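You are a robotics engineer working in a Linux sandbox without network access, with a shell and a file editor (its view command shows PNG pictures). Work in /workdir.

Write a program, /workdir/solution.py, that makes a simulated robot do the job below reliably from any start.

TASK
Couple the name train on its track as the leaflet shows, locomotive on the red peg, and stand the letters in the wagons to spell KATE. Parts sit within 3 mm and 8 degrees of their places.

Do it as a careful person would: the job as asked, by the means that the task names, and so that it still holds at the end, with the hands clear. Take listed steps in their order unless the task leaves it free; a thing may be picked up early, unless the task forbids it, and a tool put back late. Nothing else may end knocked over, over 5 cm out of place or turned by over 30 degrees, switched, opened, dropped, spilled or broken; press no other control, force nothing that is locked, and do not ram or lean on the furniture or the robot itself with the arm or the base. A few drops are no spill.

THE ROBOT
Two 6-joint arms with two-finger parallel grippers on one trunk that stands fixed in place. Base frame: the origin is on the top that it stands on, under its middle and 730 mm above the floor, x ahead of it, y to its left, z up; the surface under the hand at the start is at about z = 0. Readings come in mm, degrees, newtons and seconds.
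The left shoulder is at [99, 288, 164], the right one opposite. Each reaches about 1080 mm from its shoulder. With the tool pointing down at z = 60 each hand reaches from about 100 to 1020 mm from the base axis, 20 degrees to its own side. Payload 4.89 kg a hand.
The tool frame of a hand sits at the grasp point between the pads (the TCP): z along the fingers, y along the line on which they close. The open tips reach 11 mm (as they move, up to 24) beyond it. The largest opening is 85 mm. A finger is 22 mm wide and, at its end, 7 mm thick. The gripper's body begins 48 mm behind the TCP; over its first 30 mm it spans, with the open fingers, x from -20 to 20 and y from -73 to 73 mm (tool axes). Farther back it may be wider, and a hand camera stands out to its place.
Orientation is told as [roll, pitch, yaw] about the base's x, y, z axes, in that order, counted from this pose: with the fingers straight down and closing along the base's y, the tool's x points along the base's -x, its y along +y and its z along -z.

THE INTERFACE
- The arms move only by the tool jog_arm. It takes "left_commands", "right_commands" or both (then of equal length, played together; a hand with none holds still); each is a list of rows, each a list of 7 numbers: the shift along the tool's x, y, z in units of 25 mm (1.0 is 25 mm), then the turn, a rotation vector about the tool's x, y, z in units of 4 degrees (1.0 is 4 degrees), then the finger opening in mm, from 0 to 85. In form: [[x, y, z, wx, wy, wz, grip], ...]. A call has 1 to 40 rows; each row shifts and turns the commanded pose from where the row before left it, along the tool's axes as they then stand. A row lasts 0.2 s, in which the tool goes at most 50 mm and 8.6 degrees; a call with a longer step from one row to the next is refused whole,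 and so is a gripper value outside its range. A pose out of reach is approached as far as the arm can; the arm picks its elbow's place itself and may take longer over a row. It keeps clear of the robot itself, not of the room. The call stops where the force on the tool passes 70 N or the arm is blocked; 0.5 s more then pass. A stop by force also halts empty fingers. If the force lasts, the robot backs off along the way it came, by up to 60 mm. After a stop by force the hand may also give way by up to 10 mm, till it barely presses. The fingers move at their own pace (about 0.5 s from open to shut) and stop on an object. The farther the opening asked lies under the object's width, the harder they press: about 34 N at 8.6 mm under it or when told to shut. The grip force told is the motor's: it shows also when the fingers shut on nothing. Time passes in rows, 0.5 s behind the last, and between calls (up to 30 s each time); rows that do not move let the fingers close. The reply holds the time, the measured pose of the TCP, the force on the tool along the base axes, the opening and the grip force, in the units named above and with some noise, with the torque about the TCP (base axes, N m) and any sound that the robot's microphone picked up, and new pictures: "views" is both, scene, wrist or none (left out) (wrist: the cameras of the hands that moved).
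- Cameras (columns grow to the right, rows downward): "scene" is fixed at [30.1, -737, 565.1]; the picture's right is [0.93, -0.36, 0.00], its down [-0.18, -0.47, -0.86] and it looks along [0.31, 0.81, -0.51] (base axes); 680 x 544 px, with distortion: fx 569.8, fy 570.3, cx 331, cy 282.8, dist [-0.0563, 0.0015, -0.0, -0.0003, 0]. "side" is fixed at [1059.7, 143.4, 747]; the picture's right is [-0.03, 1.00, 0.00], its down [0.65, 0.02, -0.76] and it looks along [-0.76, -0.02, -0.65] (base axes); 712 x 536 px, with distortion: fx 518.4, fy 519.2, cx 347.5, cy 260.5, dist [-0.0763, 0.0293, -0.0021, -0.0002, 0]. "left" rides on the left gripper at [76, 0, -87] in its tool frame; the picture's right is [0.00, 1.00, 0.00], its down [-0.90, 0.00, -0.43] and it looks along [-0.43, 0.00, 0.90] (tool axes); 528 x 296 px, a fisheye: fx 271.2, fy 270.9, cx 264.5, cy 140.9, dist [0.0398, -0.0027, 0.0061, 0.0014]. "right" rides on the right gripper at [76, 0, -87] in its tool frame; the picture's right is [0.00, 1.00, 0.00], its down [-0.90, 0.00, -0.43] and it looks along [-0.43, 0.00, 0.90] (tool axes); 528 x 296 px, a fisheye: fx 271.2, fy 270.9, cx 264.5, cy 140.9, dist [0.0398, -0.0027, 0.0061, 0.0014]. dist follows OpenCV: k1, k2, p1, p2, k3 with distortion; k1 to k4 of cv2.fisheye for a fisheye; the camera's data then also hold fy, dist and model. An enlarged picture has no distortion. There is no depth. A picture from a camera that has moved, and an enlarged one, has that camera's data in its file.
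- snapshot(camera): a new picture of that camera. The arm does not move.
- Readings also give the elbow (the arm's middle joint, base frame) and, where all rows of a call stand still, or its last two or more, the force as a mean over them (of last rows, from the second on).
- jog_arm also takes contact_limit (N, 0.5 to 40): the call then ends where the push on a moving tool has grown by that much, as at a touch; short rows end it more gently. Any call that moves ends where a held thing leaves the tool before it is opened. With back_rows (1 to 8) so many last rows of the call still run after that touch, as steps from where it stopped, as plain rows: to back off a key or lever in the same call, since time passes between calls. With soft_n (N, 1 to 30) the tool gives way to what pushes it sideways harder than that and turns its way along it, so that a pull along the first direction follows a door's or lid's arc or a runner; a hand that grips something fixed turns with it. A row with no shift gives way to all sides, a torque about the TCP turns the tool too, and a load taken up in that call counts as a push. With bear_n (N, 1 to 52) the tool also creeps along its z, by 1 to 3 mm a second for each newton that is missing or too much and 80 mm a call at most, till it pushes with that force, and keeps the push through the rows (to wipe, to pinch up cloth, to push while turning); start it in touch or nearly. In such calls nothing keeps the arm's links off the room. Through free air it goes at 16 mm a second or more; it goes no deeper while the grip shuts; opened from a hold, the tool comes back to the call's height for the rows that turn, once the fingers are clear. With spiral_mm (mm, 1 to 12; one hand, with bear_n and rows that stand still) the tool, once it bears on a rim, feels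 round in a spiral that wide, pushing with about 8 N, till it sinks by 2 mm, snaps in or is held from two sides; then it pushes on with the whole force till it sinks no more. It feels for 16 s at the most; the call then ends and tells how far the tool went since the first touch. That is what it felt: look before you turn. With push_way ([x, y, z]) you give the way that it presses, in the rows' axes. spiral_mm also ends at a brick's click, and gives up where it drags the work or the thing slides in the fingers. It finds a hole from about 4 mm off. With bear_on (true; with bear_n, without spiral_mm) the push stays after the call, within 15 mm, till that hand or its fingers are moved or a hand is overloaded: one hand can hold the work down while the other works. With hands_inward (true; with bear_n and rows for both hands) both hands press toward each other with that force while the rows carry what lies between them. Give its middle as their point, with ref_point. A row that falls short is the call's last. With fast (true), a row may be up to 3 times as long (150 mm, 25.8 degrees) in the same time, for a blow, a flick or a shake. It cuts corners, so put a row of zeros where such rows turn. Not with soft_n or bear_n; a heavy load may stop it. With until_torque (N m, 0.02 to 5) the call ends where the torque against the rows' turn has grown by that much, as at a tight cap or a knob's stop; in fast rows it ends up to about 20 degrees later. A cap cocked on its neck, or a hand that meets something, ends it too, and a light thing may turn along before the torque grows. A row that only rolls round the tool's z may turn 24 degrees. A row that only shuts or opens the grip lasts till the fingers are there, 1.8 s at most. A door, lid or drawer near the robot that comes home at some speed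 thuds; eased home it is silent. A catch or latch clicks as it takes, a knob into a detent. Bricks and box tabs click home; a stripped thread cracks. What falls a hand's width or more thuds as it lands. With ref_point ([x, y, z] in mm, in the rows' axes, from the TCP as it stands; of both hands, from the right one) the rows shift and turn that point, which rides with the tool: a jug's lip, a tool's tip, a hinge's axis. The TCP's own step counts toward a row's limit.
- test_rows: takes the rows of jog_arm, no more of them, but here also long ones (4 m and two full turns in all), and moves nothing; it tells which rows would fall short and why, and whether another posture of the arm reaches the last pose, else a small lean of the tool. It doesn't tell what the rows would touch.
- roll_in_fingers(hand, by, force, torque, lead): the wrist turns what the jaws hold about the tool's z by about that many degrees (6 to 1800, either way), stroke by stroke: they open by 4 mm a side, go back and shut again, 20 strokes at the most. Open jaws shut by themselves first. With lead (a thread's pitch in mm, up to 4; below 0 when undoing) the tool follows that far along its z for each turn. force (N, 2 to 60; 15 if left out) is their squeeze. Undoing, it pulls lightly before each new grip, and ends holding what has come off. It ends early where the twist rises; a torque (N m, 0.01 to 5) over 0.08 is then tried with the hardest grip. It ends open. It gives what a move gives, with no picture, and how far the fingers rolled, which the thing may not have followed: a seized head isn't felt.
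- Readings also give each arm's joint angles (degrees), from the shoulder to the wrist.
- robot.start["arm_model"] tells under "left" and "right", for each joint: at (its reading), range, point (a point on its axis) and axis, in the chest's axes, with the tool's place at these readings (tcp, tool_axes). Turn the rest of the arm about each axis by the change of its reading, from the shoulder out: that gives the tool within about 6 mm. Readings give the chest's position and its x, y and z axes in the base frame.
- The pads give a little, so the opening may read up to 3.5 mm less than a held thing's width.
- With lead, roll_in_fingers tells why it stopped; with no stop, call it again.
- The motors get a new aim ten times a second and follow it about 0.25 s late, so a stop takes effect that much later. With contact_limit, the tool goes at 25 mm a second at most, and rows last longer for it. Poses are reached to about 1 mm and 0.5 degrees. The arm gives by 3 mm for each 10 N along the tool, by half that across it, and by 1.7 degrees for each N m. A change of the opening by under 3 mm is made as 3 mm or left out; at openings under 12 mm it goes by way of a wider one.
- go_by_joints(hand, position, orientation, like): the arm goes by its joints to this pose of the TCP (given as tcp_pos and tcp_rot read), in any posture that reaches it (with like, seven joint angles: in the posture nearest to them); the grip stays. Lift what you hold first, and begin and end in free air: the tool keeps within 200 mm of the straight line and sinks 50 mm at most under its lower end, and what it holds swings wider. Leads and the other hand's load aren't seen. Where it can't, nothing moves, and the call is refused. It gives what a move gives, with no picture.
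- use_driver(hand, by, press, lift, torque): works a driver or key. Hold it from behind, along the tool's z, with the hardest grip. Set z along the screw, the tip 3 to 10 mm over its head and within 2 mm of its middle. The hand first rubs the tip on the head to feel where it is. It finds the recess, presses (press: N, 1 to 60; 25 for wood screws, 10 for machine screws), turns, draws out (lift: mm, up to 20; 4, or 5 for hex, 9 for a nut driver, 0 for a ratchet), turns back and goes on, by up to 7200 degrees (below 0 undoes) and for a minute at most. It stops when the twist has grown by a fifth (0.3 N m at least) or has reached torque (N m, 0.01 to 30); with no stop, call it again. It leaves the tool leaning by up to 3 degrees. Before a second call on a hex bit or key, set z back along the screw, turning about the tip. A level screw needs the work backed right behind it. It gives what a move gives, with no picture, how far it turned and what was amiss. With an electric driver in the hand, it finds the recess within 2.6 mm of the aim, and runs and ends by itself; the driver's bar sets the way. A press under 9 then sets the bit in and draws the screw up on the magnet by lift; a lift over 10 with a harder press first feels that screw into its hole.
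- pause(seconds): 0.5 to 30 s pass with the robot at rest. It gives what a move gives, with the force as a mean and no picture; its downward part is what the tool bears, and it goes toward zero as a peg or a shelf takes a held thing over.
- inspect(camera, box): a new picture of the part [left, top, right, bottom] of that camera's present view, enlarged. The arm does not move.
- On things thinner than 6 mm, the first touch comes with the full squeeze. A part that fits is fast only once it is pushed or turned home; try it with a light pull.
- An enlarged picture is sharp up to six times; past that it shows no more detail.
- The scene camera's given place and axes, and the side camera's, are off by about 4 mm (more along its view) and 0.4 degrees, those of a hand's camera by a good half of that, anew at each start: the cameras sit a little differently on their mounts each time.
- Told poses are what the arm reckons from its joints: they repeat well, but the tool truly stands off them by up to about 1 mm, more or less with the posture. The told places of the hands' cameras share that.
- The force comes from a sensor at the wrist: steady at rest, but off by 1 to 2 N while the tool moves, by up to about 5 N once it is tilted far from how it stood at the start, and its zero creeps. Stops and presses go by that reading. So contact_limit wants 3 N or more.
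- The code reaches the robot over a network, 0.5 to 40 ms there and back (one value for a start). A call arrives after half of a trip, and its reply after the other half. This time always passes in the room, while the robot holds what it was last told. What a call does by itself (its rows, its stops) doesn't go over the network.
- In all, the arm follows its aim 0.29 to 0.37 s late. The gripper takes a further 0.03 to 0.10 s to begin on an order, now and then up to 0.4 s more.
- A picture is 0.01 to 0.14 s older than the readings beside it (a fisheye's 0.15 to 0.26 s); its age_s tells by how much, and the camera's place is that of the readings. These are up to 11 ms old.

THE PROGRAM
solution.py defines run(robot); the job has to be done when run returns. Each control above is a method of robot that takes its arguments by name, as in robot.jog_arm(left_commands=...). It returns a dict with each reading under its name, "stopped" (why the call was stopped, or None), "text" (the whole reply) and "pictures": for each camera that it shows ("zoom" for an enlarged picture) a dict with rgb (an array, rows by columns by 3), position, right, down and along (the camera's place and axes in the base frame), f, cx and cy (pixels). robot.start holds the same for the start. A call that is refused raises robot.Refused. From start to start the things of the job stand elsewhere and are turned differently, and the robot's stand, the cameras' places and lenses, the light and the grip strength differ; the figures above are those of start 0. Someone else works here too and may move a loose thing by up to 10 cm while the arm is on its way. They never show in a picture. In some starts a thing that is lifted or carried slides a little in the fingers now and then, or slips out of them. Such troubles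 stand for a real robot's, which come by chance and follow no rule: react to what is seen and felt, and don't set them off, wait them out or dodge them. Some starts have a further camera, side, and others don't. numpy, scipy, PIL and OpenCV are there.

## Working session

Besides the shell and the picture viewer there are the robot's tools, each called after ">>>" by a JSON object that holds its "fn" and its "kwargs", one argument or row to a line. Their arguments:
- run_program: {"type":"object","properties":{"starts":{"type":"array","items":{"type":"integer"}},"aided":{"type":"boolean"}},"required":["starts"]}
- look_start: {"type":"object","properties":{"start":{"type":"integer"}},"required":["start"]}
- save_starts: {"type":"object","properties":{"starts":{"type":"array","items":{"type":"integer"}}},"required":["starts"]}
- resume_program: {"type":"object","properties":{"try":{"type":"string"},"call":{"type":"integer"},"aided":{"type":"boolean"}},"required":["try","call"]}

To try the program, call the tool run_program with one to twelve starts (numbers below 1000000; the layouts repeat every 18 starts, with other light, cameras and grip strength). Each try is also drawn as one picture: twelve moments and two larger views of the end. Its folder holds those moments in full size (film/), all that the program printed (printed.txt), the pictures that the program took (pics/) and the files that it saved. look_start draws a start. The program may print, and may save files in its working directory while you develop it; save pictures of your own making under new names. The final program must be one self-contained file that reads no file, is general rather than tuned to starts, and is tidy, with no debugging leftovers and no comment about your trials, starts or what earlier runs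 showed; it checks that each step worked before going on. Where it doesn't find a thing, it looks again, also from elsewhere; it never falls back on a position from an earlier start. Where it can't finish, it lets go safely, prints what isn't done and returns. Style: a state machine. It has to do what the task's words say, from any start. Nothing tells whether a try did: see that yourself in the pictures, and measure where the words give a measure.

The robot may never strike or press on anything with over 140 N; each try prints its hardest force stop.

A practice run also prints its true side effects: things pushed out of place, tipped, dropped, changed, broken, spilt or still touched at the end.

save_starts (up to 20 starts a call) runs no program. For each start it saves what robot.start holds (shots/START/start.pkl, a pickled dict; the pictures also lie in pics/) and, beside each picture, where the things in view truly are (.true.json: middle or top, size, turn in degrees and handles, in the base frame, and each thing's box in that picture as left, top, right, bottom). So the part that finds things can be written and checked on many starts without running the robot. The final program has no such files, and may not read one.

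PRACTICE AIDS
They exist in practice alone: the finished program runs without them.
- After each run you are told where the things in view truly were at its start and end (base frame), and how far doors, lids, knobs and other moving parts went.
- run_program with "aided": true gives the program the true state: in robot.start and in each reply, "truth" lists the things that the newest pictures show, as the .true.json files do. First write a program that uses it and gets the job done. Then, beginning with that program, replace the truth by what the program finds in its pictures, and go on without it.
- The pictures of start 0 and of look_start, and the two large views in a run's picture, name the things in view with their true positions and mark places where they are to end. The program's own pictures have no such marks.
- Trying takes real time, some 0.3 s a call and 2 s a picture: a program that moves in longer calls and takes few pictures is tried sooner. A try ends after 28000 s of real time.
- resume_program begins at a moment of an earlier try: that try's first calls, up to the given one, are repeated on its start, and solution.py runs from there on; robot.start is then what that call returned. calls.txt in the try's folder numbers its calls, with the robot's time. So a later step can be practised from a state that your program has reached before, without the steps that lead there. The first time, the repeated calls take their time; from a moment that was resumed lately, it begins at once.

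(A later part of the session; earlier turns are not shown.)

```bash
cd /workdir && cat src/f_job.py
```

```text
# --------------------------------------------------------------------------------------- job

MOST_STATES = 500
MOST_SECONDS = 2400
TRIES_PER_STEP = 12
SEARCHES_PER_STEP = 3
SIDES = np.array([50, 70, 110, 130, 230, 250, 290, 310])
GRIPPED = [0.8, 0.3, 0.6, 0.6, 0.8, 0.5]
SLIPPED = [6, 0.5, 6, 3, 12, 1.5]
LOWERINGS = [((0, 0), 9), ((0, 0), 14), ((1, 0), 14), ((-1, 0), 14), ((0, 0.9), 14), ((0, -0.9), 14)]


class Job:
    """The state machine. Each state is a method that returns the next one."""

    def __init__(self, robot):
        self.robot, self.place = robot, Workplace(robot)
        self.step = self.part = self.plan = None
        self.hold = self.origin = self.last_seen = self.reading = None
        self.tries, self.searches = Counter(), Counter()
        self.tried, self.troubles = [], {}
        self.setbacks, self.inspected = 0, False

    @property
    def train(self):
        return self.place.train

    def run(self):
        state = self.begin
        for _ in range(MOST_STATES):
            try:
                state = state()
            except (Mishap, self.robot.Refused) as mishap:
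                self.troubles[self.step] = str(mishap)
                state = self.begin if self.step is None else self.recover
            if not state:
                return
        self.finish()

    def start_over(self, trouble):
        """Notes why this try at the part came to nothing."""
        self.troubles[self.step] = trouble
        self.tried.append((self.part.middle, None, None))
        return self.choose

    # Getting to know the table

    def begin(self):
        """Lifts the hands above all that stands on the table."""
        self.tries[None] += 1
        if self.tries[None] > SEARCHES_PER_STEP:
            return self.finish
        for hand in self.place.hands:
            hand.follow(line(hand.aim, shifted(hand.aim, max(0.0, 400 - hand.aim[2, 3]) * Z)))
        return self.survey if self.place.leaflet else self.find_leaflet

    def find_leaflet(self):
        """Finds the leaflet's stand, which the arms have to keep clear of."""
        best = Thing('leaflet', None)
        for y, slant in ((0, 40), (-120, 32), (120, 32), (-300, 36), (300, 36)):
            view = self.place.look(np.array([590.0, y, 110]), 330, 600, slant, (180, 165, 195))
            if view:
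                poses = [pose((x, y + aside, 0), turn(Z, yaw))
                         for x in range(400, 651, 30) for aside in range(-200, 201, 50) for yaw in range(-120, -55, 5)]
                best = best_of([best, view.find(Thing('leaflet', None), poses, 30, LEVEL)])
            if best.merit > 0.6:
                break
        self.place.leaflet = best if best.merit > 0.3 else None
        return self.survey

    def survey(self):
        """Looks over the table for the parts and the track."""
        views = (self.place.overlook(spot, 18) for spot in FIRST_VIEWS)
        track = best_of(track for view in views if view for track in view.discover('track'))
        if not track:
            return self.find_track
        self.place.train = Train(track)
        return self.calibrate

    def find_track(self):
        """Looks for the track all over the table; what is on it is taken to have moved with it."""
        for spot in views_round(self.train.track.landmark if self.train else np.array(FIRST_VIEWS[0])):
            view = self.place.overlook(spot, 28)
            track = view and best_of(view.discover('track'))
            if track:
                self.place.train = self.train or Train(track)
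                self.train.move_to(track.pose)
                self.place.loose = list(filter(self.place.is_loose, self.place.loose))
                return self.calibrate
        raise Mishap('the track was not found')

    def calibrate(self):
        """Has each hand look at the red peg from four sides, to learn how its camera sits."""
        track, found = self.train.track, False
        for hand in self.place.hands[::-1]:
            looks = []
            for bearing in (0, 90, 180, 270):
                view = self.look_at_peg(bearing + np.array([-20, 0, 20]), [hand])
                seen = view and view.find(track, [track.pose], 12, spread_of([20, 20, 6, 1, 1, 3]), 1)
                if seen and seen.merit > 0.45:
                    looks.append((view.camera, seen))
            if looks:
                self.train.move_to(hand.calibrate(track, looks))
                self.train.anchor, found = track.pose, True
        if not found:
            raise Mishap('the track is not where it was')
        return self.inspect if self.train.parts else self.choose

    def look_at_peg(self, bearings=ALL_ROUND, hands=None):
        return self.place.look(apply(self.train.track.pose, (TRACK_PEG + 25, 0, 14)), 70, 230, 24, bearings, hands)

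    # Fetching a part

    def choose(self):
        """Takes up the first step that is not done, with the likeliest part for it or with one that is in its way."""
        if self.place.loads:
            return self.resume
        steps = [step for step in range(len(STEPS)) if self.train.is_ready_for(step)
                 and self.tries[step] < TRIES_PER_STEP and self.searches[step] < SEARCHES_PER_STEP]
        if not steps or self.place.time > MOST_SECONDS:
            return self.finish if self.inspected else self.inspect
        self.step = steps[0]
        self.tries[self.step] += 1
        self.part = min(self.candidates(), key=self.awkwardness, default=None)
        if not self.part:
            return self.search
        if not self.seems_home():
            place = Thing(self.part.kind, self.train.goal(self.step)).balls
            in_the_way = [thing for thing in self.place.loose if thing.kind in STEPS and thing.room_to(place) < 1]
            self.part = max(in_the_way, key=lambda thing: thing.middle[2], default=self.part)
        return self.examine

    def candidates(self):
        return [thing for thing in self.place.loose if thing.kind == STEPS[self.step]]

    def awkwardness(self, part):
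        failures = sum(np.linalg.norm(middle - part.middle) < 15 for middle, _, _ in self.tried)
        distance = np.linalg.norm(part.middle - self.train.goal(self.step)[:3, 3])
        return distance + 200 * failures + 1500 * max(0, 0.55 - part.merit)

    def search(self):
        """Looks over the table again, beginning where the part was last seen."""
        for spot in views_round(self.train.track.middle if self.last_seen is None else self.last_seen):
            self.place.overlook(spot, 22 + 6 * self.searches[self.step])
            if any(thing.merit > GOOD_ENOUGH for thing in self.candidates()):
                return self.choose
        self.searches[self.step] += 1
        self.troubles[self.step] = 'the part was not found'
        return self.choose

    def examine(self):
        """Looks at the part and its neighbours from near by, if it can from before one of its sides."""
        old, self.last_seen = self.part, self.part.middle
        bearings = old.heading + SIDES if old.tilt < 45 else ALL_ROUND
        view = self.place.look(old.middle, 105, 280, 36, bearings) or self.place.look(old.middle, 105, 330, 20)
        if not view:
            return self.start_over('no hand finds a way to look at the part')
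        self.place.take_note(view, old)
        part = best_of(thing for thing in self.place.loose if thing.kind == old.kind and coincide(thing, old))
        if not part or part.merit < GOOD_ENOUGH:
            return self.start_over('the part is no longer where it was')
        self.part = part
        self.settle_reading()
        return self.accept if self.seems_home() and self.train.shows_home(view, self.step, part) else self.make_plan

    def settle_reading(self):
        """A and T look the same from both sides; they are taken to face the way that K did."""
        part = self.part
        if part.kind == 'K' and self.reading is None:
            self.reading = part.pose[:3, 0]
        elif part.kind in 'AT':
            in_train = self.train.track.room_to(part.balls) < 25
            if part.pose[:3, 0] @ (self.train.anchor[:3, 0] if in_train or self.reading is None else self.reading) < 0:
                part.pose = part.half_turned()

    def is_wanted(self):
        """Whether the part is one for this step, and not just in the way."""
        return self.part.kind == STEPS[self.step]

    def seems_home(self):
        return self.is_wanted() and within(self.train.goal(self.step), self.part.pose, 5, 8)

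    def make_plan(self):
        """Finds a hand and a grasp that take the part to its place, else to where it can be taken anew."""
        self.plan = Planner(self.place, self.part, self.tried).plan(self.train.goal(self.step) if self.is_wanted() else None)
        if not self.plan:
            return self.start_over('no hand finds a way to take the part')
        self.tried.append((self.part.middle, self.plan.hand, self.plan.grasp))
        return self.pick

    def pick(self):
        """Looks once more from just above the part, takes it, and lifts it."""
        hand, grasp, part = self.plan.hand, self.plan.grasp, self.part
        hand.opening = grasp.opening
        if not self.place.travel(hand, backed(part.pose @ grasp.tool, HOVER)):
            return self.start_over('the hand finds no way to the part')
        view = self.place.view(hand, part.middle, 1.3 * part.shape.radius)
        seen = view.find(part, [part.pose, part.half_turned()] if part.kind == 'wagon' else [part.pose], 10, LOOSE / 4, 2)
        if seen.merit < GOOD_ENOUGH or not within(seen.pose, part.pose, 7, 8):
            return self.start_over('the part is no longer where it was')
        joined = view.fit(part, part.spread + ARM_ERROR)
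        part.pose = (joined if joined.merit > seen.merit - 0.06 else seen).pose
        self.origin, self.hold, self.setbacks, self.inspected = part.pose, inverse(grasp.tool), 0, False

        tool = part.pose @ grasp.tool
        if hand.feel_to(backed(tool, 35), 5) > 2 or hand.feel_to(tool, 2.5) > 2.5:
            raise Mishap('the fingers met something on their way to the part')
        hand.grip(0.0)
        if abs(hand.width - grasp.width) > 4:
            raise Mishap('the fingers did not close on the part as meant')
        hand.take(part, self.hold)
        self.place.loose.remove(part)
        short = hand.feel_to(shifted(hand.aim, 14 * (part.pose[:3, 2] if part.tilt < 12 else Z)), 3, 15)
        self.check_load()
        if short > 5:
            self.release(hand)
            return self.start_over('the part did not come free')
        return self.put_in_place if self.plan.stop is None else self.set_down

    # Putting it down

    def has_load(self):
        return bool(self.place.loads) and abs(self.plan.hand.width - self.plan.grasp.width) < 5

    def check_load(self):
        if not self.has_load():
            raise Mishap('the part has left the fingers')

    def sight_load(self, view):
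        """Measures how the part sits in the fingers: about as it was gripped, unless it has slid."""
        hand, part = self.plan.hand, self.part
        self.check_load()
        axes, gripped = hand.tool[:3, :3], hand.tool @ self.hold
        poses = [nudged(gripped, np.r_[depth * axes[:, 2], pitch * axes[:, 1]], part.landmark)
                 for pitch in range(-30, 31, 6) for depth in (0, 6)]
        seen, slid = view.fit(part, spread_of(GRIPPED, axes), gripped), view.find(part, poses, 10, spread_of(SLIPPED, axes), 5)
        if slid.merit > max(seen.merit + 0.04, GOOD_ENOUGH):
            seen, self.hold = slid, inverse(hand.tool) @ slid.pose
        if seen.merit > GOOD_ENOUGH:
            hand.take(part, inverse(hand.tool) @ seen.pose)
        return seen.merit > GOOD_ENOUGH

    def sight_joint(self):
        """Measures the held part and its place in one picture."""
        joint = apply(self.train.goal(self.step), (-HITCH[self.part.kind] / 2, 0, 15) if self.part.kind in HITCH else (0, 0, 5))
        view = self.place.view(self.plan.hand, (joint + self.part.middle) / 2, 62)
        if not self.sight_load(view):
            raise Mishap('the part is not seen in the fingers')
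        if not self.train.sight(view, self.step):
            raise Mishap('the train is not where it was')

    def tool_for(self, where, height):
        """The tool pose that holds the part so far above this pose."""
        return shifted(where @ inverse(self.plan.hand.hold), height * Z)

    def tool_over_goal(self, offset, height):
        return self.tool_for(self.train.goal(self.step) @ pose((*offset, 0)), height)

    def put_in_place(self):
        """Lines the part up over its place and lowers it by feel, until it is seen to be home."""
        hand = self.plan.hand
        behind = (6, 0) if self.part.kind in HITCH else (0, 0)
        if not self.place.travel(hand, self.tool_over_goal(behind, 40)):
            raise Mishap('the hand finds no way to the train')
        self.sight_joint()
        self.line_up(behind, 1)
        for nudge, force in LOWERINGS:
            self.line_up(nudge, 3)
            hand.feel_to(shifted(hand.aim, (self.tool_over_goal(nudge, -0.8) - hand.tool)[2, 3] * Z), 1.2, force)
            self.sight_joint()
            if self.train.is_home(self.step, self.part):
                return self.let_go
            hand.follow(line(hand.aim, shifted(hand.aim, (self.tool_over_goal(nudge, 13) - hand.tool)[2, 3] * Z), 3))
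            self.sight_joint()
        raise Mishap('the part does not go into its place')

    def line_up(self, offset, moves):
        """Brings the part to just above its place, looking anew after each move."""
        hand = self.plan.hand
        for _ in range(moves):
            above = self.tool_over_goal(offset, 13)
            if np.linalg.norm((above - hand.tool)[:2, 3]) < 0.55 and within(above, hand.tool, 2, 0.8):
                return
            if hand.feel_to(above @ inverse(hand.tool) @ hand.aim, 4) > 3:
                raise Mishap('the part met something above its place')
            self.sight_joint()

    def let_go(self):
        """Lets go, and sees that the part stays where it belongs."""
        hand, part = self.plan.hand, self.part
        self.release(hand)
        view = self.place.view(hand, part.middle, 70)
        return self.accept if self.train.shows_home(view, self.step, part) else self.start_over('the part did not stay in its place')

    def accept(self):
        self.place.loose.remove(self.part)
        self.train.parts[self.step] = self.part
        self.tried, self.place.used_eyes, self.last_seen = [], [], None
        return self.choose

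    def set_down(self):
        """Stands the part on the table, to take it anew."""
        hand, stop = self.plan.hand, self.plan.stop
        if not self.place.travel(hand, self.tool_for(stop, BOARD_HEIGHT + 25)):
            raise Mishap('the hand finds no way to a free spot')
        self.sight_load(self.place.view(hand, self.part.middle, 1.3 * self.part.shape.radius))
        hand.feel_to(self.tool_for(stop, BOARD_HEIGHT + 5), 4)
        hand.feel_to(self.tool_for(stop, -3), 1.2, 4)
        self.check_load()
        self.release(hand)
        return self.choose

    def release(self, hand):
        """Opens the fingers a little and draws them back."""
        part, hand.load = hand.load, None
        if part:
            part.merit, self.last_seen = 1.0, part.middle
            self.place.loose.append(part)
        hand.grip(min(max(hand.width + 10, hand.opening), WIDE_OPEN))
        hand.feel_to(backed(hand.aim, 50), 5, 15)

    # Setting things right, and ending

    def recover(self):
        """Frees the hands after a mishap; the train is looked at if a hand was near it."""
        near_train = False
        for hand in self.place.hands:
            hand.follow([hand.aim])
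            near_train |= hand.tool[2, 3] < 300 and self.train.track.room_to(np.array([[*hand.tool[:2, 3], 10, 30]])) < 0
            if hand.load and not self.has_load():
                hand.load, self.last_seen = None, hand.tool[:3, 3]
            if hand.tool[2, 3] < TRAVEL_HEIGHT + 20:
                if hand.load:
                    hand.feel_to(shifted(hand.aim, 30 * Z), 5, 15)
                else:
                    self.release(hand)
        return self.inspect if near_train else self.choose

    def resume(self):
        """Goes on with a part that is still in hand: to its place once more, else to a free spot, else back."""
        self.setbacks += 1
        if self.setbacks == 1 and self.plan.stop is None and self.train.is_ready_for(self.step):
            return self.put_in_place
        if self.setbacks > 3:
            return self.finish
        plans = Planner(self.place, self.part, []).indirect([(0, self.plan.hand, self.plan.grasp)])
        plan = next(plans, None) if self.setbacks < 3 else None
        self.plan.stop = plan.stop if plan else self.origin
        return self.set_down

    def inspect(self):
        """Looks at the track and at each part of the train; what is not in its place counts as loose again."""
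        views = (self.look_at_peg() for _ in range(3))
        if not any(self.train.sight(view, 0) for view in views if view):
            return self.find_track
        for step, part in sorted(self.train.parts.items()):
            views = (self.place.look(part.middle, 70, 260, 35, part.heading + SIDES) for _ in range(3))
            if step in self.train.parts and not any(self.train.shows_home(view, step, part) for view in views if view):
                self.place.loose += self.train.take_out(step)
                self.troubles[step] = 'the part is not in its place'
        self.inspected = True
        return self.choose

    def finish(self):
        """Puts down what is still held, takes the hands away, and tells what is not done."""
        for hand in sorted(self.place.hands, key=lambda hand: hand.tool[2, 3]):
            with contextlib.suppress(Mishap, self.robot.Refused):
                if hand.load:
                    hand.feel_to(shifted(hand.aim, -hand.load.corners[:, 2].min() * Z), 2, 5)
                    self.release(hand)
                self.place.park(hand)
        for step, kind in enumerate(STEPS):
            if not self.train or step not in self.train.parts:
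                name = f'wagon {step}' if kind == 'wagon' else f'letter {kind}' if kind in WORD else kind
                print(f'Not done: {name}:', self.troubles.get(step if self.train else None, 'an earlier step was not done'))


def best_of(things):
    return max(things, key=lambda thing: thing.merit, default=None)


def views_round(place):
    """This place, then all places from which the table is looked over, the nearest first."""
    return [place[:2], *sorted(FIRST_VIEWS + FURTHER_VIEWS, key=lambda spot: np.linalg.norm(spot - place[:2]))]


def run(robot):
    Job(robot).run()
```

```bash
cd /workdir && cat src/a_geometry.py src/b_parts.py
```

```text
"""Builds the name train: the locomotive on the red peg, four wagons behind it, then K, A, T and E.

Every part is found by fitting a model of its edges and colours to pictures of the hand cameras.
A state machine takes one part after the other from where it lies to its place, and looks at the
result of each step before it goes on. Lengths are in mm; a pose is a 4 x 4 matrix.
"""
import contextlib
import functools
import itertools
from collections import Counter
from dataclasses import dataclass

import cv2
import numpy as np
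from numpy.lib.stride_tricks import sliding_window_view
from numpy.linalg import inv as inverse
from scipy.linalg import block_diag
from scipy.optimize import least_squares
from scipy.spatial import ConvexHull
from scipy.spatial.distance import cdist
from scipy.spatial.transform import Rotation

X, Y, Z = np.eye(3)

# Of each colour: its hue, how far the hue may be off, and its least saturation.
COLOURS = {'red': (2, 14, 0.55), 'wood': (37, 12, 0.3), 'yellow': (50, 14, 0.52), 'green': (124, 26, 0.28),
           'teal': (182, 18, 0.4), 'blue': (219, 16, 0.45), 'purple': (270, 22, 0.28), 'pink': (343, 17, 0.22)}
PAINTS = ['white', 'black', *COLOURS]


# ---------------------------------------------------------------------------------- geometry

def unit(v):
    v = np.asarray(v, float)
    return v / np.maximum(np.linalg.norm(v, axis=-1, keepdims=True), 1e-9)


def turn(axis, degrees):
    return cv2.Rodrigues(unit(axis) * np.radians(degrees))[0]


def swing(a, b):
    """The least rotation that takes direction a to direction b."""
    axis = np.cross(a, b)
    return turn(axis if np.linalg.norm(axis) > 1e-6 else X, angle_between(a, b))


def angle_between(a, b):
    return np.degrees(np.arccos(np.clip(unit(a) @ unit(b), -1, 1)))


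def pose(position=(0, 0, 0), rotation=np.eye(3)):
    result = np.eye(4)
    result[:3, :3], result[:3, 3] = rotation, position
    return result


def apply(p, points):
    return np.asarray(points, float) @ p[:3, :3].T + p[:3, 3]


def shifted(p, shift):
    return pose(p[:3, 3] + shift, p[:3, :3])


def from_twist(twist):
    """The pose given by a shift in mm and a rotation vector in degrees."""
    return pose(twist[:3], cv2.Rodrigues(np.radians(twist[3:]))[0])


def to_twist(p):
    return np.concatenate([p[:3, 3], Rotation.from_matrix(p[:3, :3]).as_rotvec(degrees=True)])


def gap(a, b):
    """How far two poses are apart, in mm and in degrees."""
    cosine = ((a[:3, :3] * b[:3, :3]).sum() - 1) / 2
    return np.linalg.norm(a[:3, 3] - b[:3, 3]), np.degrees(np.arccos(min(max(cosine, -1), 1)))


def within(a, b, distance, angle):
    return np.all(np.less_equal(gap(a, b), (distance, angle)))


def nudged(p, twist, pivot):
    """The pose shifted along the base axes and turned about the pivot."""
    return pose(pivot) @ from_twist(twist) @ pose(-pivot) @ p


def offset_of(p, origin, pivot):
    """The twist by which nudged takes origin to p."""
    return to_twist(pose(-pivot) @ p @ inverse(origin) @ pose(pivot))


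def box(xs, ys, zs):
    return np.array(list(itertools.product(xs, ys, zs)), float)


def lathe(axis, centre, profile, sides=20):
    """Corners of a round body about axis 0, 1 or 2; the profile lists (height, radius)."""
    angles = np.arange(sides) * 2 * np.pi / sides
    points = [(r * np.cos(a), r * np.sin(a), h) for h, r in profile for a in angles]
    return np.roll(points, axis - 2, axis=1) + centre


def beads(a, b, radius, count):
    """A row of balls (x, y, z, radius) from a to b."""
    balls = np.full((count, 4), float(radius))
    balls[:, :3] = a + np.outer(np.arange(count) / (count - 1), np.subtract(b, a))
    return balls


class Solid:
    """A convex body of one paint, less any convex hollows."""

    def __init__(self, paint, corners, *hollows):
        self.paint = paint
        self.hulls = [ConvexHull(points) for points in (corners, *hollows)]
        self.planes = [np.unique(hull.equations.round(6), axis=0) for hull in self.hulls]
        self.middle = (corners.min(0) + corners.max(0)) / 2
        self.radius = np.linalg.norm(corners - self.middle, axis=1).max()

    def distance(self, points):
        """About how far points are outside the body, rather too little; below zero inside."""
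        body, *hollows = [points @ p[:, :3].T + p[:, 3] for p in self.planes]
        most, slant = body.max(1, keepdims=True), (self.planes[0][body.argmax(1), :3] @ self.planes[0][:, :3].T)
        beyond = ((body - slant * most) / np.sqrt(np.maximum(1 - slant ** 2, 1e-3))).max(1)
        outside = np.where(most[:, 0] > 0, np.hypot(most[:, 0], beyond.clip(0)), most[:, 0])
        return np.max([outside] + [-hollow.max(1) for hollow in hollows], axis=0)

    def blocks(self, points, rays):
        """Whether the rays that leave these points pass through the body."""
        def span(planes, grown):
            slope = rays @ planes[:, :3].T
            slope[np.abs(slope) < 1e-9] = 1e-9
            reach = (grown - points @ planes[:, :3].T - planes[:, 3]) / slope
            return np.where(slope < 0, reach, 0).max(1).clip(0), np.where(slope > 0, reach, 1e9).min(1)

        enter, leave = span(self.planes[0], -0.08)
        blocked = leave > enter
        for planes in self.planes[1:]:
            hollow_enter, hollow_leave = span(planes, 0.08)
            blocked &= (hollow_enter > enter) | (hollow_leave < leave)
        return blocked


class Body:
    """Several solids that stand in the way of hands and of sight."""

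    def __init__(self, solids):
        self.solids = solids
        self.corners = np.vstack([s.hulls[0].points for s in solids])
        self.middle = (self.corners.min(0) + self.corners.max(0)) / 2
        self.radius = np.linalg.norm(self.corners - self.middle, axis=1).max()

    def distance(self, points):
        return np.min([s.distance(points) for s in self.solids], axis=0)

    def hides(self, points, eye):
        def passing(part):
            offsets = part.middle - points
            return (offsets ** 2).sum(1) - (offsets * rays).sum(1) ** 2 < part.radius ** 2

        rays = unit(eye - points)
        hidden = np.zeros(len(points), bool)
        for solid in self.solids if passing(self).any() else ():
            near = passing(solid) & ~hidden
            if near.any():
                hidden[near] = solid.blocks(points[near], rays[near])
        return hidden


class Shape(Body):
    """A body with points along its edges and on its skin, by which it is known in a picture.

    It is searched for by what lies within extent of its landmark; rests lists the directions that
    can point up when it lies at rest.
    """

    def __init__(self, solids, spacing, rests, landmark=None, extent=None):
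        super().__init__(solids)
        self.rests = unit(rests)
        self.landmark = self.middle if landmark is None else np.array(landmark, float)
        self.extent = extent or self.radius
        self.sample_edges(spacing)
        self.sample_skin(2 * spacing)
        self.sketches = {}

    def sample_edges(self, spacing):
        rows = []
        for hull in (hull for solid in self.solids for hull in solid.hulls):
            normals = hull.equations[:, :3]
            for face, neighbours in enumerate(hull.neighbors):
                for corner, other in enumerate(neighbours):
                    if other > face and normals[face] @ normals[other] < 0.9999:
                        a, b = hull.points[np.delete(hull.simplices[face], corner)]
                        count = max(1, round(np.linalg.norm(b - a) / spacing))
                        weight = np.linalg.norm(b - a) / count / spacing
                        rows += [np.r_[a + (b - a) * (i + 0.5) / count, unit(b - a), normals[face], normals[other], weight]
                                 for i in range(count)]
        rows = np.array(rows)
        points, tangents, first, second = np.split(rows[:, :12], 4, axis=1)
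        sharp = (first * second).sum(1) < 0.7
        across = np.cross(tangents, first)
        filled = np.mean([self.distance(points + 0.2 * (np.cos(a) * first + np.sin(a) * across)) < 0
                          for a in (np.arange(24) + 0.5) * np.pi / 12], axis=0)
        real = (filled > 0.05) & (filled < 0.95) & np.where(sharp, np.abs(filled - 0.5) > 0.07, filled < 0.6)
        self.edges, self.tangents, self.weights = points[real], tangents[real], rows[real, 12]
        self.faces, self.sharp = (first[real], second[real]), sharp[real]

    def sample_skin(self, spacing):
        random = np.random.default_rng(0)
        rows, paints = [], []
        for solid in self.solids:
            hull = solid.hulls[0]
            triangles = hull.points[hull.simplices]
            areas = np.linalg.norm(np.cross(*(triangles[:, 1:] - triangles[:, :1]).swapaxes(0, 1)), axis=1)
            faces = random.choice(len(areas), int(hull.area / spacing ** 2) + 1, p=areas / areas.sum())
            shares = random.dirichlet(np.ones(3), len(faces))
            rows.append(np.c_[np.einsum('ij,ijk->ik', shares, triangles[faces]), hull.equations[faces, :3]])
            paints += [PAINTS.index(solid.paint)] * len(faces)
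        rows = np.vstack(rows)
        outside = np.abs(self.distance(rows[:, :3])) < 0.01
        self.skin, self.normals, self.paints = rows[outside, :3], rows[outside, 3:], np.array(paints)[outside]

    def edges_from(self, eye):
        """Indices of the edge points that show from this place."""
        facing = [((eye - self.edges) * normals).sum(1) > 0 for normals in self.faces]
        edges = np.flatnonzero(self.sharp | (facing[0] != facing[1]))
        return edges[~self.hides(self.edges[edges], eye)]

    def sketch_from(self, direction):
        """Indices of a few evenly spread edge and skin points that show from this direction, a tuple."""
        def pick(indices, points, weights, count):
            total = np.cumsum(weights * (np.linalg.norm(points - self.landmark, axis=1) <= self.extent))
            return indices[np.searchsorted(total, np.linspace(0.005, 0.995, count) * total[-1])]

        if direction not in self.sketches:
            ray = unit(np.add(direction, 0.02))
            eye = self.landmark + 8 * self.extent * ray
            edges, skin = self.edges_from(eye), np.flatnonzero(self.normals @ ray > 0)
            skin = skin[~self.hides(self.skin[skin], eye)]
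            breadths = self.weights[edges] * np.linalg.norm(np.cross(self.tangents[edges], ray), axis=1)
            self.sketches[direction] = (pick(edges, self.edges[edges], breadths, 110),
                                        pick(skin, self.skin[skin], self.normals[skin] @ ray, 50))
        return self.sketches[direction]


# ------------------------------------------------------------------------------------- parts
# A part's x runs toward the tail of the train, as the name reads; z is up from its underside.

WORD = 'KATE'
TRACK_PEG = -165.0
GROOVE_FLOOR = 10.6
SLOT_FLOOR = 21.0
HITCH = {'locomotive': 41.0, 'wagon': 31.0}
BOARD_HEIGHT = 12.0
LETTER_PAINTS = {'K': 'red', 'A': 'yellow', 'T': 'green', 'E': 'purple', 'L': 'teal', 'N': 'pink'}


def peg(paint, x, base):
    return Solid(paint, lathe(2, (x, 0, base), [(0, 3), (8.9, 3), (10.4, 1.5)]))


def running_gear(paint, hitch, axles):
    """The ring in front, the tongue with its peg behind, and the wheels."""
    solids = [Solid(paint, lathe(2, (-hitch, 0, 0), [(12.6, 6.9), (16.6, 6.9)]),
                    lathe(2, (-hitch, 0, 0), [(12.59, 3.55), (16.61, 3.55)])),
              Solid(paint, box((5.8 - hitch, 9 - hitch), (-4, 4), (12.6, 16.6))),
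              Solid(paint, box((hitch - 9, hitch + 5), (-5, 5), (8.4, 11.9))), peg(paint, hitch, 11.9)]
    for x, side in itertools.product(axles, (-1, 1)):
        centre = (x, 16.5 * side, 9)
        solids += [Solid('black', lathe(1, centre, [(-2.3, 7), (-1.1, 8.95), (1.1, 8.95), (2.3, 7)], 16)),
                   Solid(paint, lathe(1, centre, [(0, 3.15), (2.55 * side, 3.15)], 12))]
    return solids


def wagon_shape():
    body = Solid('white', box((-23, 23), (-13, 13), (8.4, 30)), box((-15.43, 15.43), (-4.35, 4.35), (SLOT_FLOOR, 30.01)))
    return Shape([body] + running_gear('white', HITCH['wagon'], (-14, 14)), 1.2, [Z, Y - 0.3 * Z, -Y - 0.3 * Z, -Z])


def locomotive_shape():
    return Shape([Solid('blue', box((-33, 33), (-13, 13), (8.4, 19.2))),
                  Solid('blue', box((7.3, 31.9), (-12.8, 12.8), (18, 55))),
                  Solid('blue', lathe(0, (0, 0, 30), [(-32.3, 9), (-29.3, 11.6), (8, 11.6)], 24)),
                  Solid('black', box((5.1, 32.9), (-13.9, 13.9), (54.7, 57))),
                  Solid('black', lathe(2, (-21.2, 0, 0), [(38, 3.95), (56.1, 6.1)])),
                  Solid('white', box((12.9, 26.3), (-13.1, 13.1), (38, 49.4)))]
                 + running_gear('blue', HITCH['locomotive'], (-22, 0, 22)), 1.5, [Z, Y - 0.1 * Z, -Y - 0.1 * Z, -Z])


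def letter_shape(letter):
    """A foot that fits a slot, and strokes given by their left and right ends below and above."""
    strokes = {'K': [(9, -17, -9, 51, -17, -9), (9, 7, 17, 32, -8.5, 1.5), (26, -16.3, -6.3, 51, 7, 17)],
               'A': [(9, -17, -8.5, 51, -4, 4), (9, 8.5, 17, 51, -4, 4), (17.3, -8, 8, 24.4, -8, 8)],
               'T': [(8, -4.5, 4.5, 50, -4.5, 4.5), (43, -17, 17, 51, -17, 17)],
               'E': [(9, -15, -7, 51, -15, -7), (9, -15, 15, 17, -15, 15), (26, -15, 10, 34, -15, 10),
                     (43, -15, 15, 51, -15, 15)],
               'L': [(9, -15, -7, 51, -15, -7), (9, -15, 15, 17, -15, 15)],
               'N': [(9, -17, -9, 51, -17, -9), (9, 9, 17, 51, 9, 17), (9, 8, 17, 51, -17, -8)]}[letter]
    pieces = [np.vstack([box((-15, 15), (-4, 4), (1, 9)), box((-14, 14), (-3, 3), (0,))])]
    pieces += [np.vstack([box(s[1:3], (-4, 4), s[:1]), box(s[4:], (-4, 4), s[3:4])]) for s in strokes]
    return Shape([Solid(LETTER_PAINTS[letter], piece) for piece in pieces], 0.9, [Z, Y, -Y])


def track_shape():
    grooves = [box((-158, 174), (13.4 * side, 19.7 * side), (GROOVE_FLOOR, 13.61)) for side in (-1, 1)]
    return Shape([Solid('wood', box((-180, 180), (-35, 35), (1.5, 13.6)), *grooves),
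                  Solid('red', box((-175.9, -160.1), (-7.9, 7.9), (12, 22.6))), peg('red', TRACK_PEG, 22.6)],
                 1.8, [Z], landmark=(TRACK_PEG, 0, 22.6), extent=110)


def leaflet_shape():
    """The sheet with the stand behind it, as one wedge on its front edge."""
    return Shape([Solid('white', np.vstack([box((-210, 210), (0, 193), (0,)), box((-210, 210), (153,), (264,))]))], 10, [Z])


SHAPES = {'wagon': wagon_shape(), 'locomotive': locomotive_shape(), 'track': track_shape(), 'leaflet': leaflet_shape(),
          **{letter: letter_shape(letter) for letter in LETTER_PAINTS}}


class Thing:
    """Something on the table as last seen: how well it matched, what share of it showed, its pose's spread."""

    def __init__(self, kind, where, shape=None):
        self.kind, self.pose, self.shape = kind, where, shape or SHAPES[kind]
        self.merit, self.shown, self.spread = 0.0, 0.0, None

    @property
    def middle(self):
        return apply(self.pose, self.shape.middle)

    @property
    def landmark(self):
        return apply(self.pose, self.shape.landmark)

    @property
    def corners(self):
        return apply(self.pose, self.shape.corners)

    @property
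    def tilt(self):
        return angle_between(self.pose[:3, 2], Z)

    @property
    def heading(self):
        return np.degrees(np.arctan2(self.pose[1, 0], self.pose[0, 0]))

    @property
    def balls(self):
        """Small balls along its edges."""
        return np.insert(apply(self.pose, self.shape.edges[::25]), 3, 2.0, axis=1)

    def half_turned(self):
        """Its pose with the two ends exchanged."""
        return self.pose @ pose(rotation=turn(Z, 180))

    def hides(self, points, eye):
        back = inverse(self.pose)
        return self.shape.hides(apply(back, points), apply(back, eye))

    def room_to(self, balls):
        """The least distance from these balls, up to 40 mm."""
        near = balls[np.linalg.norm(balls[:, :3] - self.middle, axis=1) < self.shape.radius + balls[:, 3] + 40]
        if not len(near):
            return 40.0
        return min(40.0, (self.shape.distance(apply(inverse(self.pose), near[:, :3])) - near[:, 3]).min())
```

```bash
cd /workdir && cat src/c_vision.py
```

```text
# ------------------------------------------------------------------------------------ vision
# A spread is the covariance of a twist about a thing's landmark: mm along, then degrees about, the base axes.

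SLANTS = 12
GOOD_ENOUGH = 0.36


def spread_of(slack, axes=np.eye(3)):
    """The spread of a pose that may be off by so much along and about these axes."""
    both = np.kron(np.eye(2), axes)
    return both @ np.diag(np.square(slack, dtype=float)) @ both.T


LOOSE = spread_of([20, 20, 8, 15, 15, 20])
LEVEL = spread_of([20, 20, 2, 0.3, 0.3, 10])
ARM_ERROR = spread_of([0.4, 0.4, 0.4, 0.1, 0.1, 0.1])


def ramp(values, low, high):
    return np.clip((values - low) / (high - low), 0, 1)


def blur(image, sigma):
    return cv2.GaussianBlur(image, (0, 0), sigma, borderType=cv2.BORDER_REPLICATE)


def firmness(normals, lengths):
    """How much edge there is, with edges of a rare direction counting for more."""
    return np.sqrt(abs(np.linalg.det(normals.T * lengths @ normals + 0.03 * lengths.sum() * np.eye(2))))


@functools.cache
def resting_poses(kind):
    """Poses about the landmark: on each of its rests, turned all round, and a loose part also leaning."""
    shape = SHAPES[kind]
    leans = [np.eye(3)] + [turn(turn(Z, way) @ X, 20) for way in range(0, 360, 60) if kind != 'track']
    turns = [turn(Z, yaw) for yaw in range(0, 360, 2 if kind == 'track' else 12)]
    rotations = [yaw @ lean @ swing(up, Z) for up in shape.rests for lean in leans for yaw in turns]
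    return np.array([pose(-rotation @ shape.landmark, rotation) for rotation in rotations])


class View:
    """One picture, with the pose of its camera and the things that may hide others in it."""

    def __init__(self, picture, camera, blockers=()):
        self.camera, self.eye, self.blockers = camera, camera[:3, 3], list(blockers)
        self.focus, self.centre = picture['f'], np.array([picture['cx'], picture['cy']])
        self.image = blur(picture['rgb'].astype(np.float32), 0.8)
        self.size = np.array(self.image.shape[1::-1])
        self.brightness = blur(self.image.mean(2), 8) + 30
        self.paints = self.paint_maps()

    def paint_maps(self):
        """For each paint, how much each pixel looks like it, with the light's own colour taken out."""
        pixels = self.image[::4, ::4].reshape(-1, 3) + 1
        paleness = pixels.min(1) / pixels.max(1)
        greys = pixels[paleness >= np.percentile(paleness, 65)]
        balanced = blur(self.image, 0.8) / np.median(greys / greys.mean(1, keepdims=True), axis=0)
        hue, saturation, value = cv2.split(cv2.cvtColor(balanced, cv2.COLOR_RGB2HSV))
        lightness = value / np.maximum(cv2.blur(value, (121, 121)), 1)
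        maps = [ramp(saturation, 0.4, 0.25) * ramp(lightness, 0.5, 1.1), ramp(lightness, 0.85, 0.55) * ramp(saturation, 0.6, 0.4)]
        for middle, spread, least in COLOURS.values():
            maps.append(ramp(np.abs((hue - middle + 180) % 360 - 180), 1.3 * spread, 0.7 * spread)
                        * ramp(saturation, least - 0.07, least + 0.04) * ramp(value, 10, 25))
        return np.array(maps, np.float32)

    def project(self, points):
        local = apply(inverse(self.camera), points)
        return self.focus * local[..., :2] / np.maximum(local[..., 2:], 1) + self.centre

    def point_at(self, pixel, height):
        ray = self.camera[:3, :3] @ np.r_[(pixel - self.centre) / self.focus, 1]
        return self.eye + ray * (height - self.eye[2]) / min(ray[2], -0.05)

    def scale_at(self, point):
        """Pixels to the mm."""
        return self.focus / max((point - self.eye) @ self.camera[:3, 2], 1)

    def shows(self, points, but=None):
        pixels = self.project(points)
        shown = ((pixels > 3) & (pixels < self.size - 4)).all(1)
        for blocker in self.blockers:
            if blocker is not but and shown.any():
                shown[shown] = ~blocker.hides(points[shown], self.eye)
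        return shown

    def sample(self, image, pixels):
        return cv2.remap(image, pixels.astype(np.float32), None, cv2.INTER_LINEAR, borderMode=cv2.BORDER_REPLICATE)

    def spots(self, kind, height):
        """Places at this height where the picture has the colours of such a thing, the likeliest first."""
        shape = SHAPES[kind]
        scale = self.scale_at(self.point_at(self.size / 2, height))
        if kind == 'wagon':
            grey = self.image.min(2)
            relief = ramp(np.abs(blur(grey, scale) - blur(grey, 3 * scale)) / self.brightness, 0.02, 0.12)
            evidence, least = blur(relief * self.paints[:2].max(0), 11 * scale), 0.15
        else:
            paint = {'locomotive': 'blue', 'track': 'red', **LETTER_PAINTS}[kind]
            evidence, least = blur(self.paints[PAINTS.index(paint)], min(0.22 * shape.radius, 9) * scale), 0.12
        window = np.ones((int(30 * scale) | 1,) * 2, np.uint8)
        peaks = np.argwhere((evidence > least) & (evidence == cv2.dilate(evidence, window)))
        peaks = sorted(peaks, key=lambda peak: -evidence[tuple(peak)])[:10]
        return [point for point in (self.point_at(peak[::-1], height) for peak in peaks) if self.shows(point[None])[0]]

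    def layers(self, corner, pitch, count):
        """A square cut from the picture: where it has edges of each slant, then each paint."""
        grid = corner + pitch * np.stack(np.meshgrid(np.arange(count), np.arange(count)), axis=-1)
        patch = self.sample(blur(self.image, 0.4 * pitch), grid) / self.sample(self.brightness, grid)[..., None]
        down, right = np.gradient(patch, axis=(0, 1))
        xx, yy, xy = (right * right).sum(2), (down * down).sum(2), (right * down).sum(2)
        strength, slant = ramp(np.sqrt(xx + yy), 0.02, 0.14) ** 0.7, np.arctan2(2 * xy, xx - yy)
        edges = [strength * ramp(np.cos(slant - 2 * np.pi * i / SLANTS), 0.3, 0.9) for i in range(SLANTS)]
        edges = [blur(cv2.dilate(layer.astype(np.float32), np.ones((2, 2))), 0.8) for layer in edges]
        layers = np.array(edges + [self.sample(paint, grid) for paint in self.paints])
        layers[:, ((grid < 0) | (grid > self.size - 1)).any(2)] = 0.3
        return (255 * layers).astype(np.uint8)

    def match(self, shape, poses, radius, count):
        """The few poses whose sketch suits the picture best when slid over the table by up to radius."""
        rotations, origins = np.asarray(poses)[:, :3, :3], np.asarray(poses)[:, :3, 3]
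        places = rotations @ shape.landmark + origins
        scale = self.scale_at(places.mean(0))
        pitch = max(1.0, scale * shape.extent / 32)
        slide = int(radius * scale / pitch) + 1
        half = int((1.4 * shape.extent + np.ptp(places, axis=0).max() / 2) * scale / pitch) + slide
        corner = self.project(places.mean(0)) - half * pitch
        windows = sliding_window_view(self.layers(corner, pitch, 2 * half + 1), (2 * slide + 1,) * 2, axis=(1, 2))

        directions = unit(np.einsum('nij,ni->nj', rotations, self.eye - places))
        edges, skin = map(np.array, zip(*(shape.sketch_from(tuple(key)) for key in np.round(4 * directions))))
        points = np.hstack([shape.edges[edges], shape.skin[skin], shape.edges[edges] + shape.tangents[edges]])
        pixels, ahead = np.split(self.project(points @ rotations.swapaxes(1, 2) + origins[:, None]), [-edges.shape[1]], axis=1)
        along = ahead - pixels[:, :edges.shape[1]]
        slants = np.round(np.arctan2(along[..., 0], -along[..., 1]) * SLANTS / np.pi).astype(int) % SLANTS
        layers = np.hstack([slants, SLANTS + shape.paints[skin]])
        cells = np.clip(np.round((pixels - corner) / pitch).astype(int) - slide, 0, windows.shape[1] - 1)
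        scores = np.array([windows[layer, cell[:, 1], cell[:, 0]].sum(0, dtype=np.uint16).ravel() for layer, cell in zip(layers, cells)])
        centred = pixels - pixels.mean(1, keepdims=True)
        areas = np.linalg.det(centred.swapaxes(1, 2) @ centred)

        chosen = []
        for i in np.argsort(-(scores.max(1) * areas ** 0.05)):
            slid = (np.array(divmod(scores[i].argmax(), 2 * slide + 1)[::-1]) - slide) * pitch
            p = shifted(poses[i], self.point_at(self.project(places[i]) + slid, places[i, 2]) - places[i])
            if not any(within(p, other, shape.extent / 8, 700 / shape.radius) for other in chosen):
                chosen.append(p)
            if len(chosen) == count:
                break
        return chosen

    def edge_offsets(self, pixels, normals, reach):
        """How far along each normal the nearest good edge lies, and how plain it is."""
        steps = np.arange(-reach - 2, reach + 3)
        lines = pixels[:, None] + steps[:, None] * normals[:, None]
        aside = normals[:, None, ::-1] * (1, -1)
        first, second = self.sample(self.image, lines + aside), self.sample(self.image, lines - aside)
        across = np.linalg.norm((first + second)[:, 2:] - (first + second)[:, :-2], axis=2) / 2
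        along = np.linalg.norm(first - second, axis=2)[:, 2:-2]
        before, here, after = across[:, :-2], across[:, 1:-1], across[:, 2:]
        plain = ramp(here / self.sample(self.brightness, pixels[:, None]), 0.025, 0.12) * ramp(along / (here + 1e-3), 0.6, 0.3)
        plain *= (here >= before) & (here > after)
        best = np.arange(len(pixels)), (plain * np.exp(-(steps[2:-2] / reach) ** 2)).argmax(1)
        bend = np.minimum(before[best] - 2 * here[best] + after[best], -1e-3)
        return steps[2:-2][best[1]] + np.clip(0.5 * (before[best] - after[best]) / bend, -1, 1), plain[best]

    def edge_terms(self, thing, edges):
        """Of edge points: their pixels and normals, how a twist moves them, and the length they stand for."""
        points = apply(thing.pose, thing.shape.edges[edges])
        pixels = self.project(points)
        along = self.project(points + thing.shape.tangents[edges] @ thing.pose[:3, :3].T) - pixels
        normals = unit(along[:, ::-1] * (1, -1))
        local = apply(inverse(self.camera), points)
        slopes = np.column_stack([normals, -(normals * local[:, :2]).sum(1) / local[:, 2]]) * self.focus / local[:, 2:]
        slopes = slopes @ self.camera[:3, :3].T
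        lengths = thing.shape.weights[edges] * np.linalg.norm(along, axis=1) * local[:, 2] / self.focus
        return pixels, normals, np.hstack([slopes, np.radians(np.cross(points - thing.landmark, slopes))]), lengths

    def draw_on(self, thing, edges, reaches, start, spread):
        """Moves the thing so that these edges meet those of the picture; tells what share of them do."""
        stiffness = inverse(spread)
        for reach in reaches:
            pixels, normals, slopes, lengths = self.edge_terms(thing, edges)
            offsets, plain = self.edge_offsets(pixels, normals, reach)
            weights = lengths * plain / (1 + (3 * offsets / reach) ** 2) / reach ** 2
            # Blur makes a thing seem a little larger or smaller, so that is given a term of its own.
            slopes = np.column_stack([slopes, slopes[:, :3] @ (thing.landmark - self.eye)])
            information = slopes.T @ (weights[:, None] * slopes) + block_diag(stiffness, 0.006 ** -2)
            pull = slopes.T @ (weights * offsets) - np.append(stiffness @ offset_of(thing.pose, start, thing.landmark), 0)
            thing.pose = nudged(thing.pose, np.linalg.solve(information, pull)[:6], thing.landmark)
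        thing.spread = inverse(information)[:6, :6]
        return firmness(normals, lengths * plain * np.exp(-(offsets / 1.3) ** 2)) / (firmness(normals, lengths) + 0.1)

    def widest_reach(self, thing):
        return int(np.clip(0.1 * min(thing.shape.extent, 120) * self.scale_at(thing.landmark), 5, 16))

    def fit(self, known, spread, start=None):
        """The thing as this picture shows it, given that it lies within the spread of the start pose."""
        start = known.pose if start is None else start
        thing = Thing(known.kind, start)
        widest = min(self.widest_reach(thing), 3 + int(2.5 * np.sqrt(spread.diagonal()[:3].max()) * self.scale_at(thing.landmark)))
        for reaches in ((widest, widest, widest * 2 // 3 + 1, widest // 2 + 2), (4, 3, 3, 3)):
            edges = thing.shape.edges_from(apply(inverse(thing.pose), self.eye))
            shown = self.shows(apply(thing.pose, thing.shape.edges[edges]), but=known)
            if shown.sum() < 25:
                return thing
            met = self.draw_on(thing, edges[shown], reaches, start, spread)
        thing.shown = shown.mean()
        thing.merit = met * self.likeness(thing, known)
        return thing

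    def likeness(self, thing, known):
        """How well the picture has the thing's paints on it, and not its colour around it."""
        shape = thing.shape
        skin = shape.sketch_from(tuple(np.round(4 * unit((self.eye - thing.landmark) @ thing.pose[:3, :3]))))[1]
        points = apply(thing.pose, shape.skin[skin])
        shown = self.shows(points, but=known)
        if not shown.any():
            return 1.0
        columns, rows = self.project(points[shown]).round().astype(int).T
        painted = self.paints[shape.paints[skin][shown], rows, columns].mean()
        if thing.kind not in LETTER_PAINTS:
            return ramp(painted, 0.1, 0.6)
        covered = np.zeros(self.size[::-1], np.uint8)
        for solid in shape.solids:
            outline = self.project(apply(thing.pose, solid.hulls[0].points)).round().astype(np.int32)
            cv2.fillConvexPoly(covered, cv2.convexHull(outline), 1)
        outside = cv2.distanceTransform(1 - covered, cv2.DIST_L2, 3)
        colour = self.paints[shape.paints[0]]
        spilt = colour[(outside > 2) & (outside < 12 * self.scale_at(thing.middle))].sum()
        return ramp(painted, 0.1, 0.7) * (1 - spilt / (spilt + colour[covered > 0].sum() + 1)) ** 2

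    def find(self, known, poses, radius, spread, count=8):
        """The thing as best fitted near any of these poses."""
        trials = []
        for start in self.match(known.shape, poses, radius, count):
            thing = Thing(known.kind, start)
            edges = thing.shape.sketch_from(tuple(np.round(4 * unit((self.eye - thing.landmark) @ start[:3, :3]))))[0]
            widest = self.widest_reach(thing)
            trials.append((self.draw_on(thing, edges, (widest, widest // 2 + 2, 4, 3), start, spread / 2), thing.pose))
        trials.sort(key=lambda trial: -trial[0])
        fits = [self.fit(known, spread, p) for met, p in trials[:4] if met >= 0.7 * trials[0][0]]
        return max(fits, key=lambda thing: thing.merit * min(1, thing.shown + 0.3))

    def discover(self, kind):
        """All things of this kind that show."""
        spread, radius, least = (LEVEL, 12, 0.15) if kind == 'track' else (LOOSE, 22, 0.6)
        spots = self.spots(kind, SHAPES[kind].landmark[2] + (0 if kind == 'track' else BOARD_HEIGHT / 2))
        things = [self.find(Thing(kind, None), pose(spot) @ resting_poses(kind), radius, spread) for spot in spots]
        for thing in things:
            thing.merit *= min(1, thing.shown + 0.7 - least)
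        return [thing for thing in things if thing.merit > GOOD_ENOUGH and thing.shown > least]

    def clutter(self, spots, radius):
        """For each of these spots on the table that shows, how strong the edges are round it."""
        steps = np.arange(-radius, radius + 1, 1.5)
        square = box(steps, steps, (BOARD_HEIGHT / 2,)).reshape(len(steps), -1, 3)
        grey, strengths = np.log(self.image.mean(2) + 10), {}
        for spot in spots:
            points = square + (*spot, 0)
            if self.shows(points[::12, ::12].reshape(-1, 3)).all():
                patch = blur(self.sample(grey, self.project(points)), 1.0)
                strengths[spot] = np.percentile(np.hypot(*np.gradient(patch)), 99)
        return strengths
```

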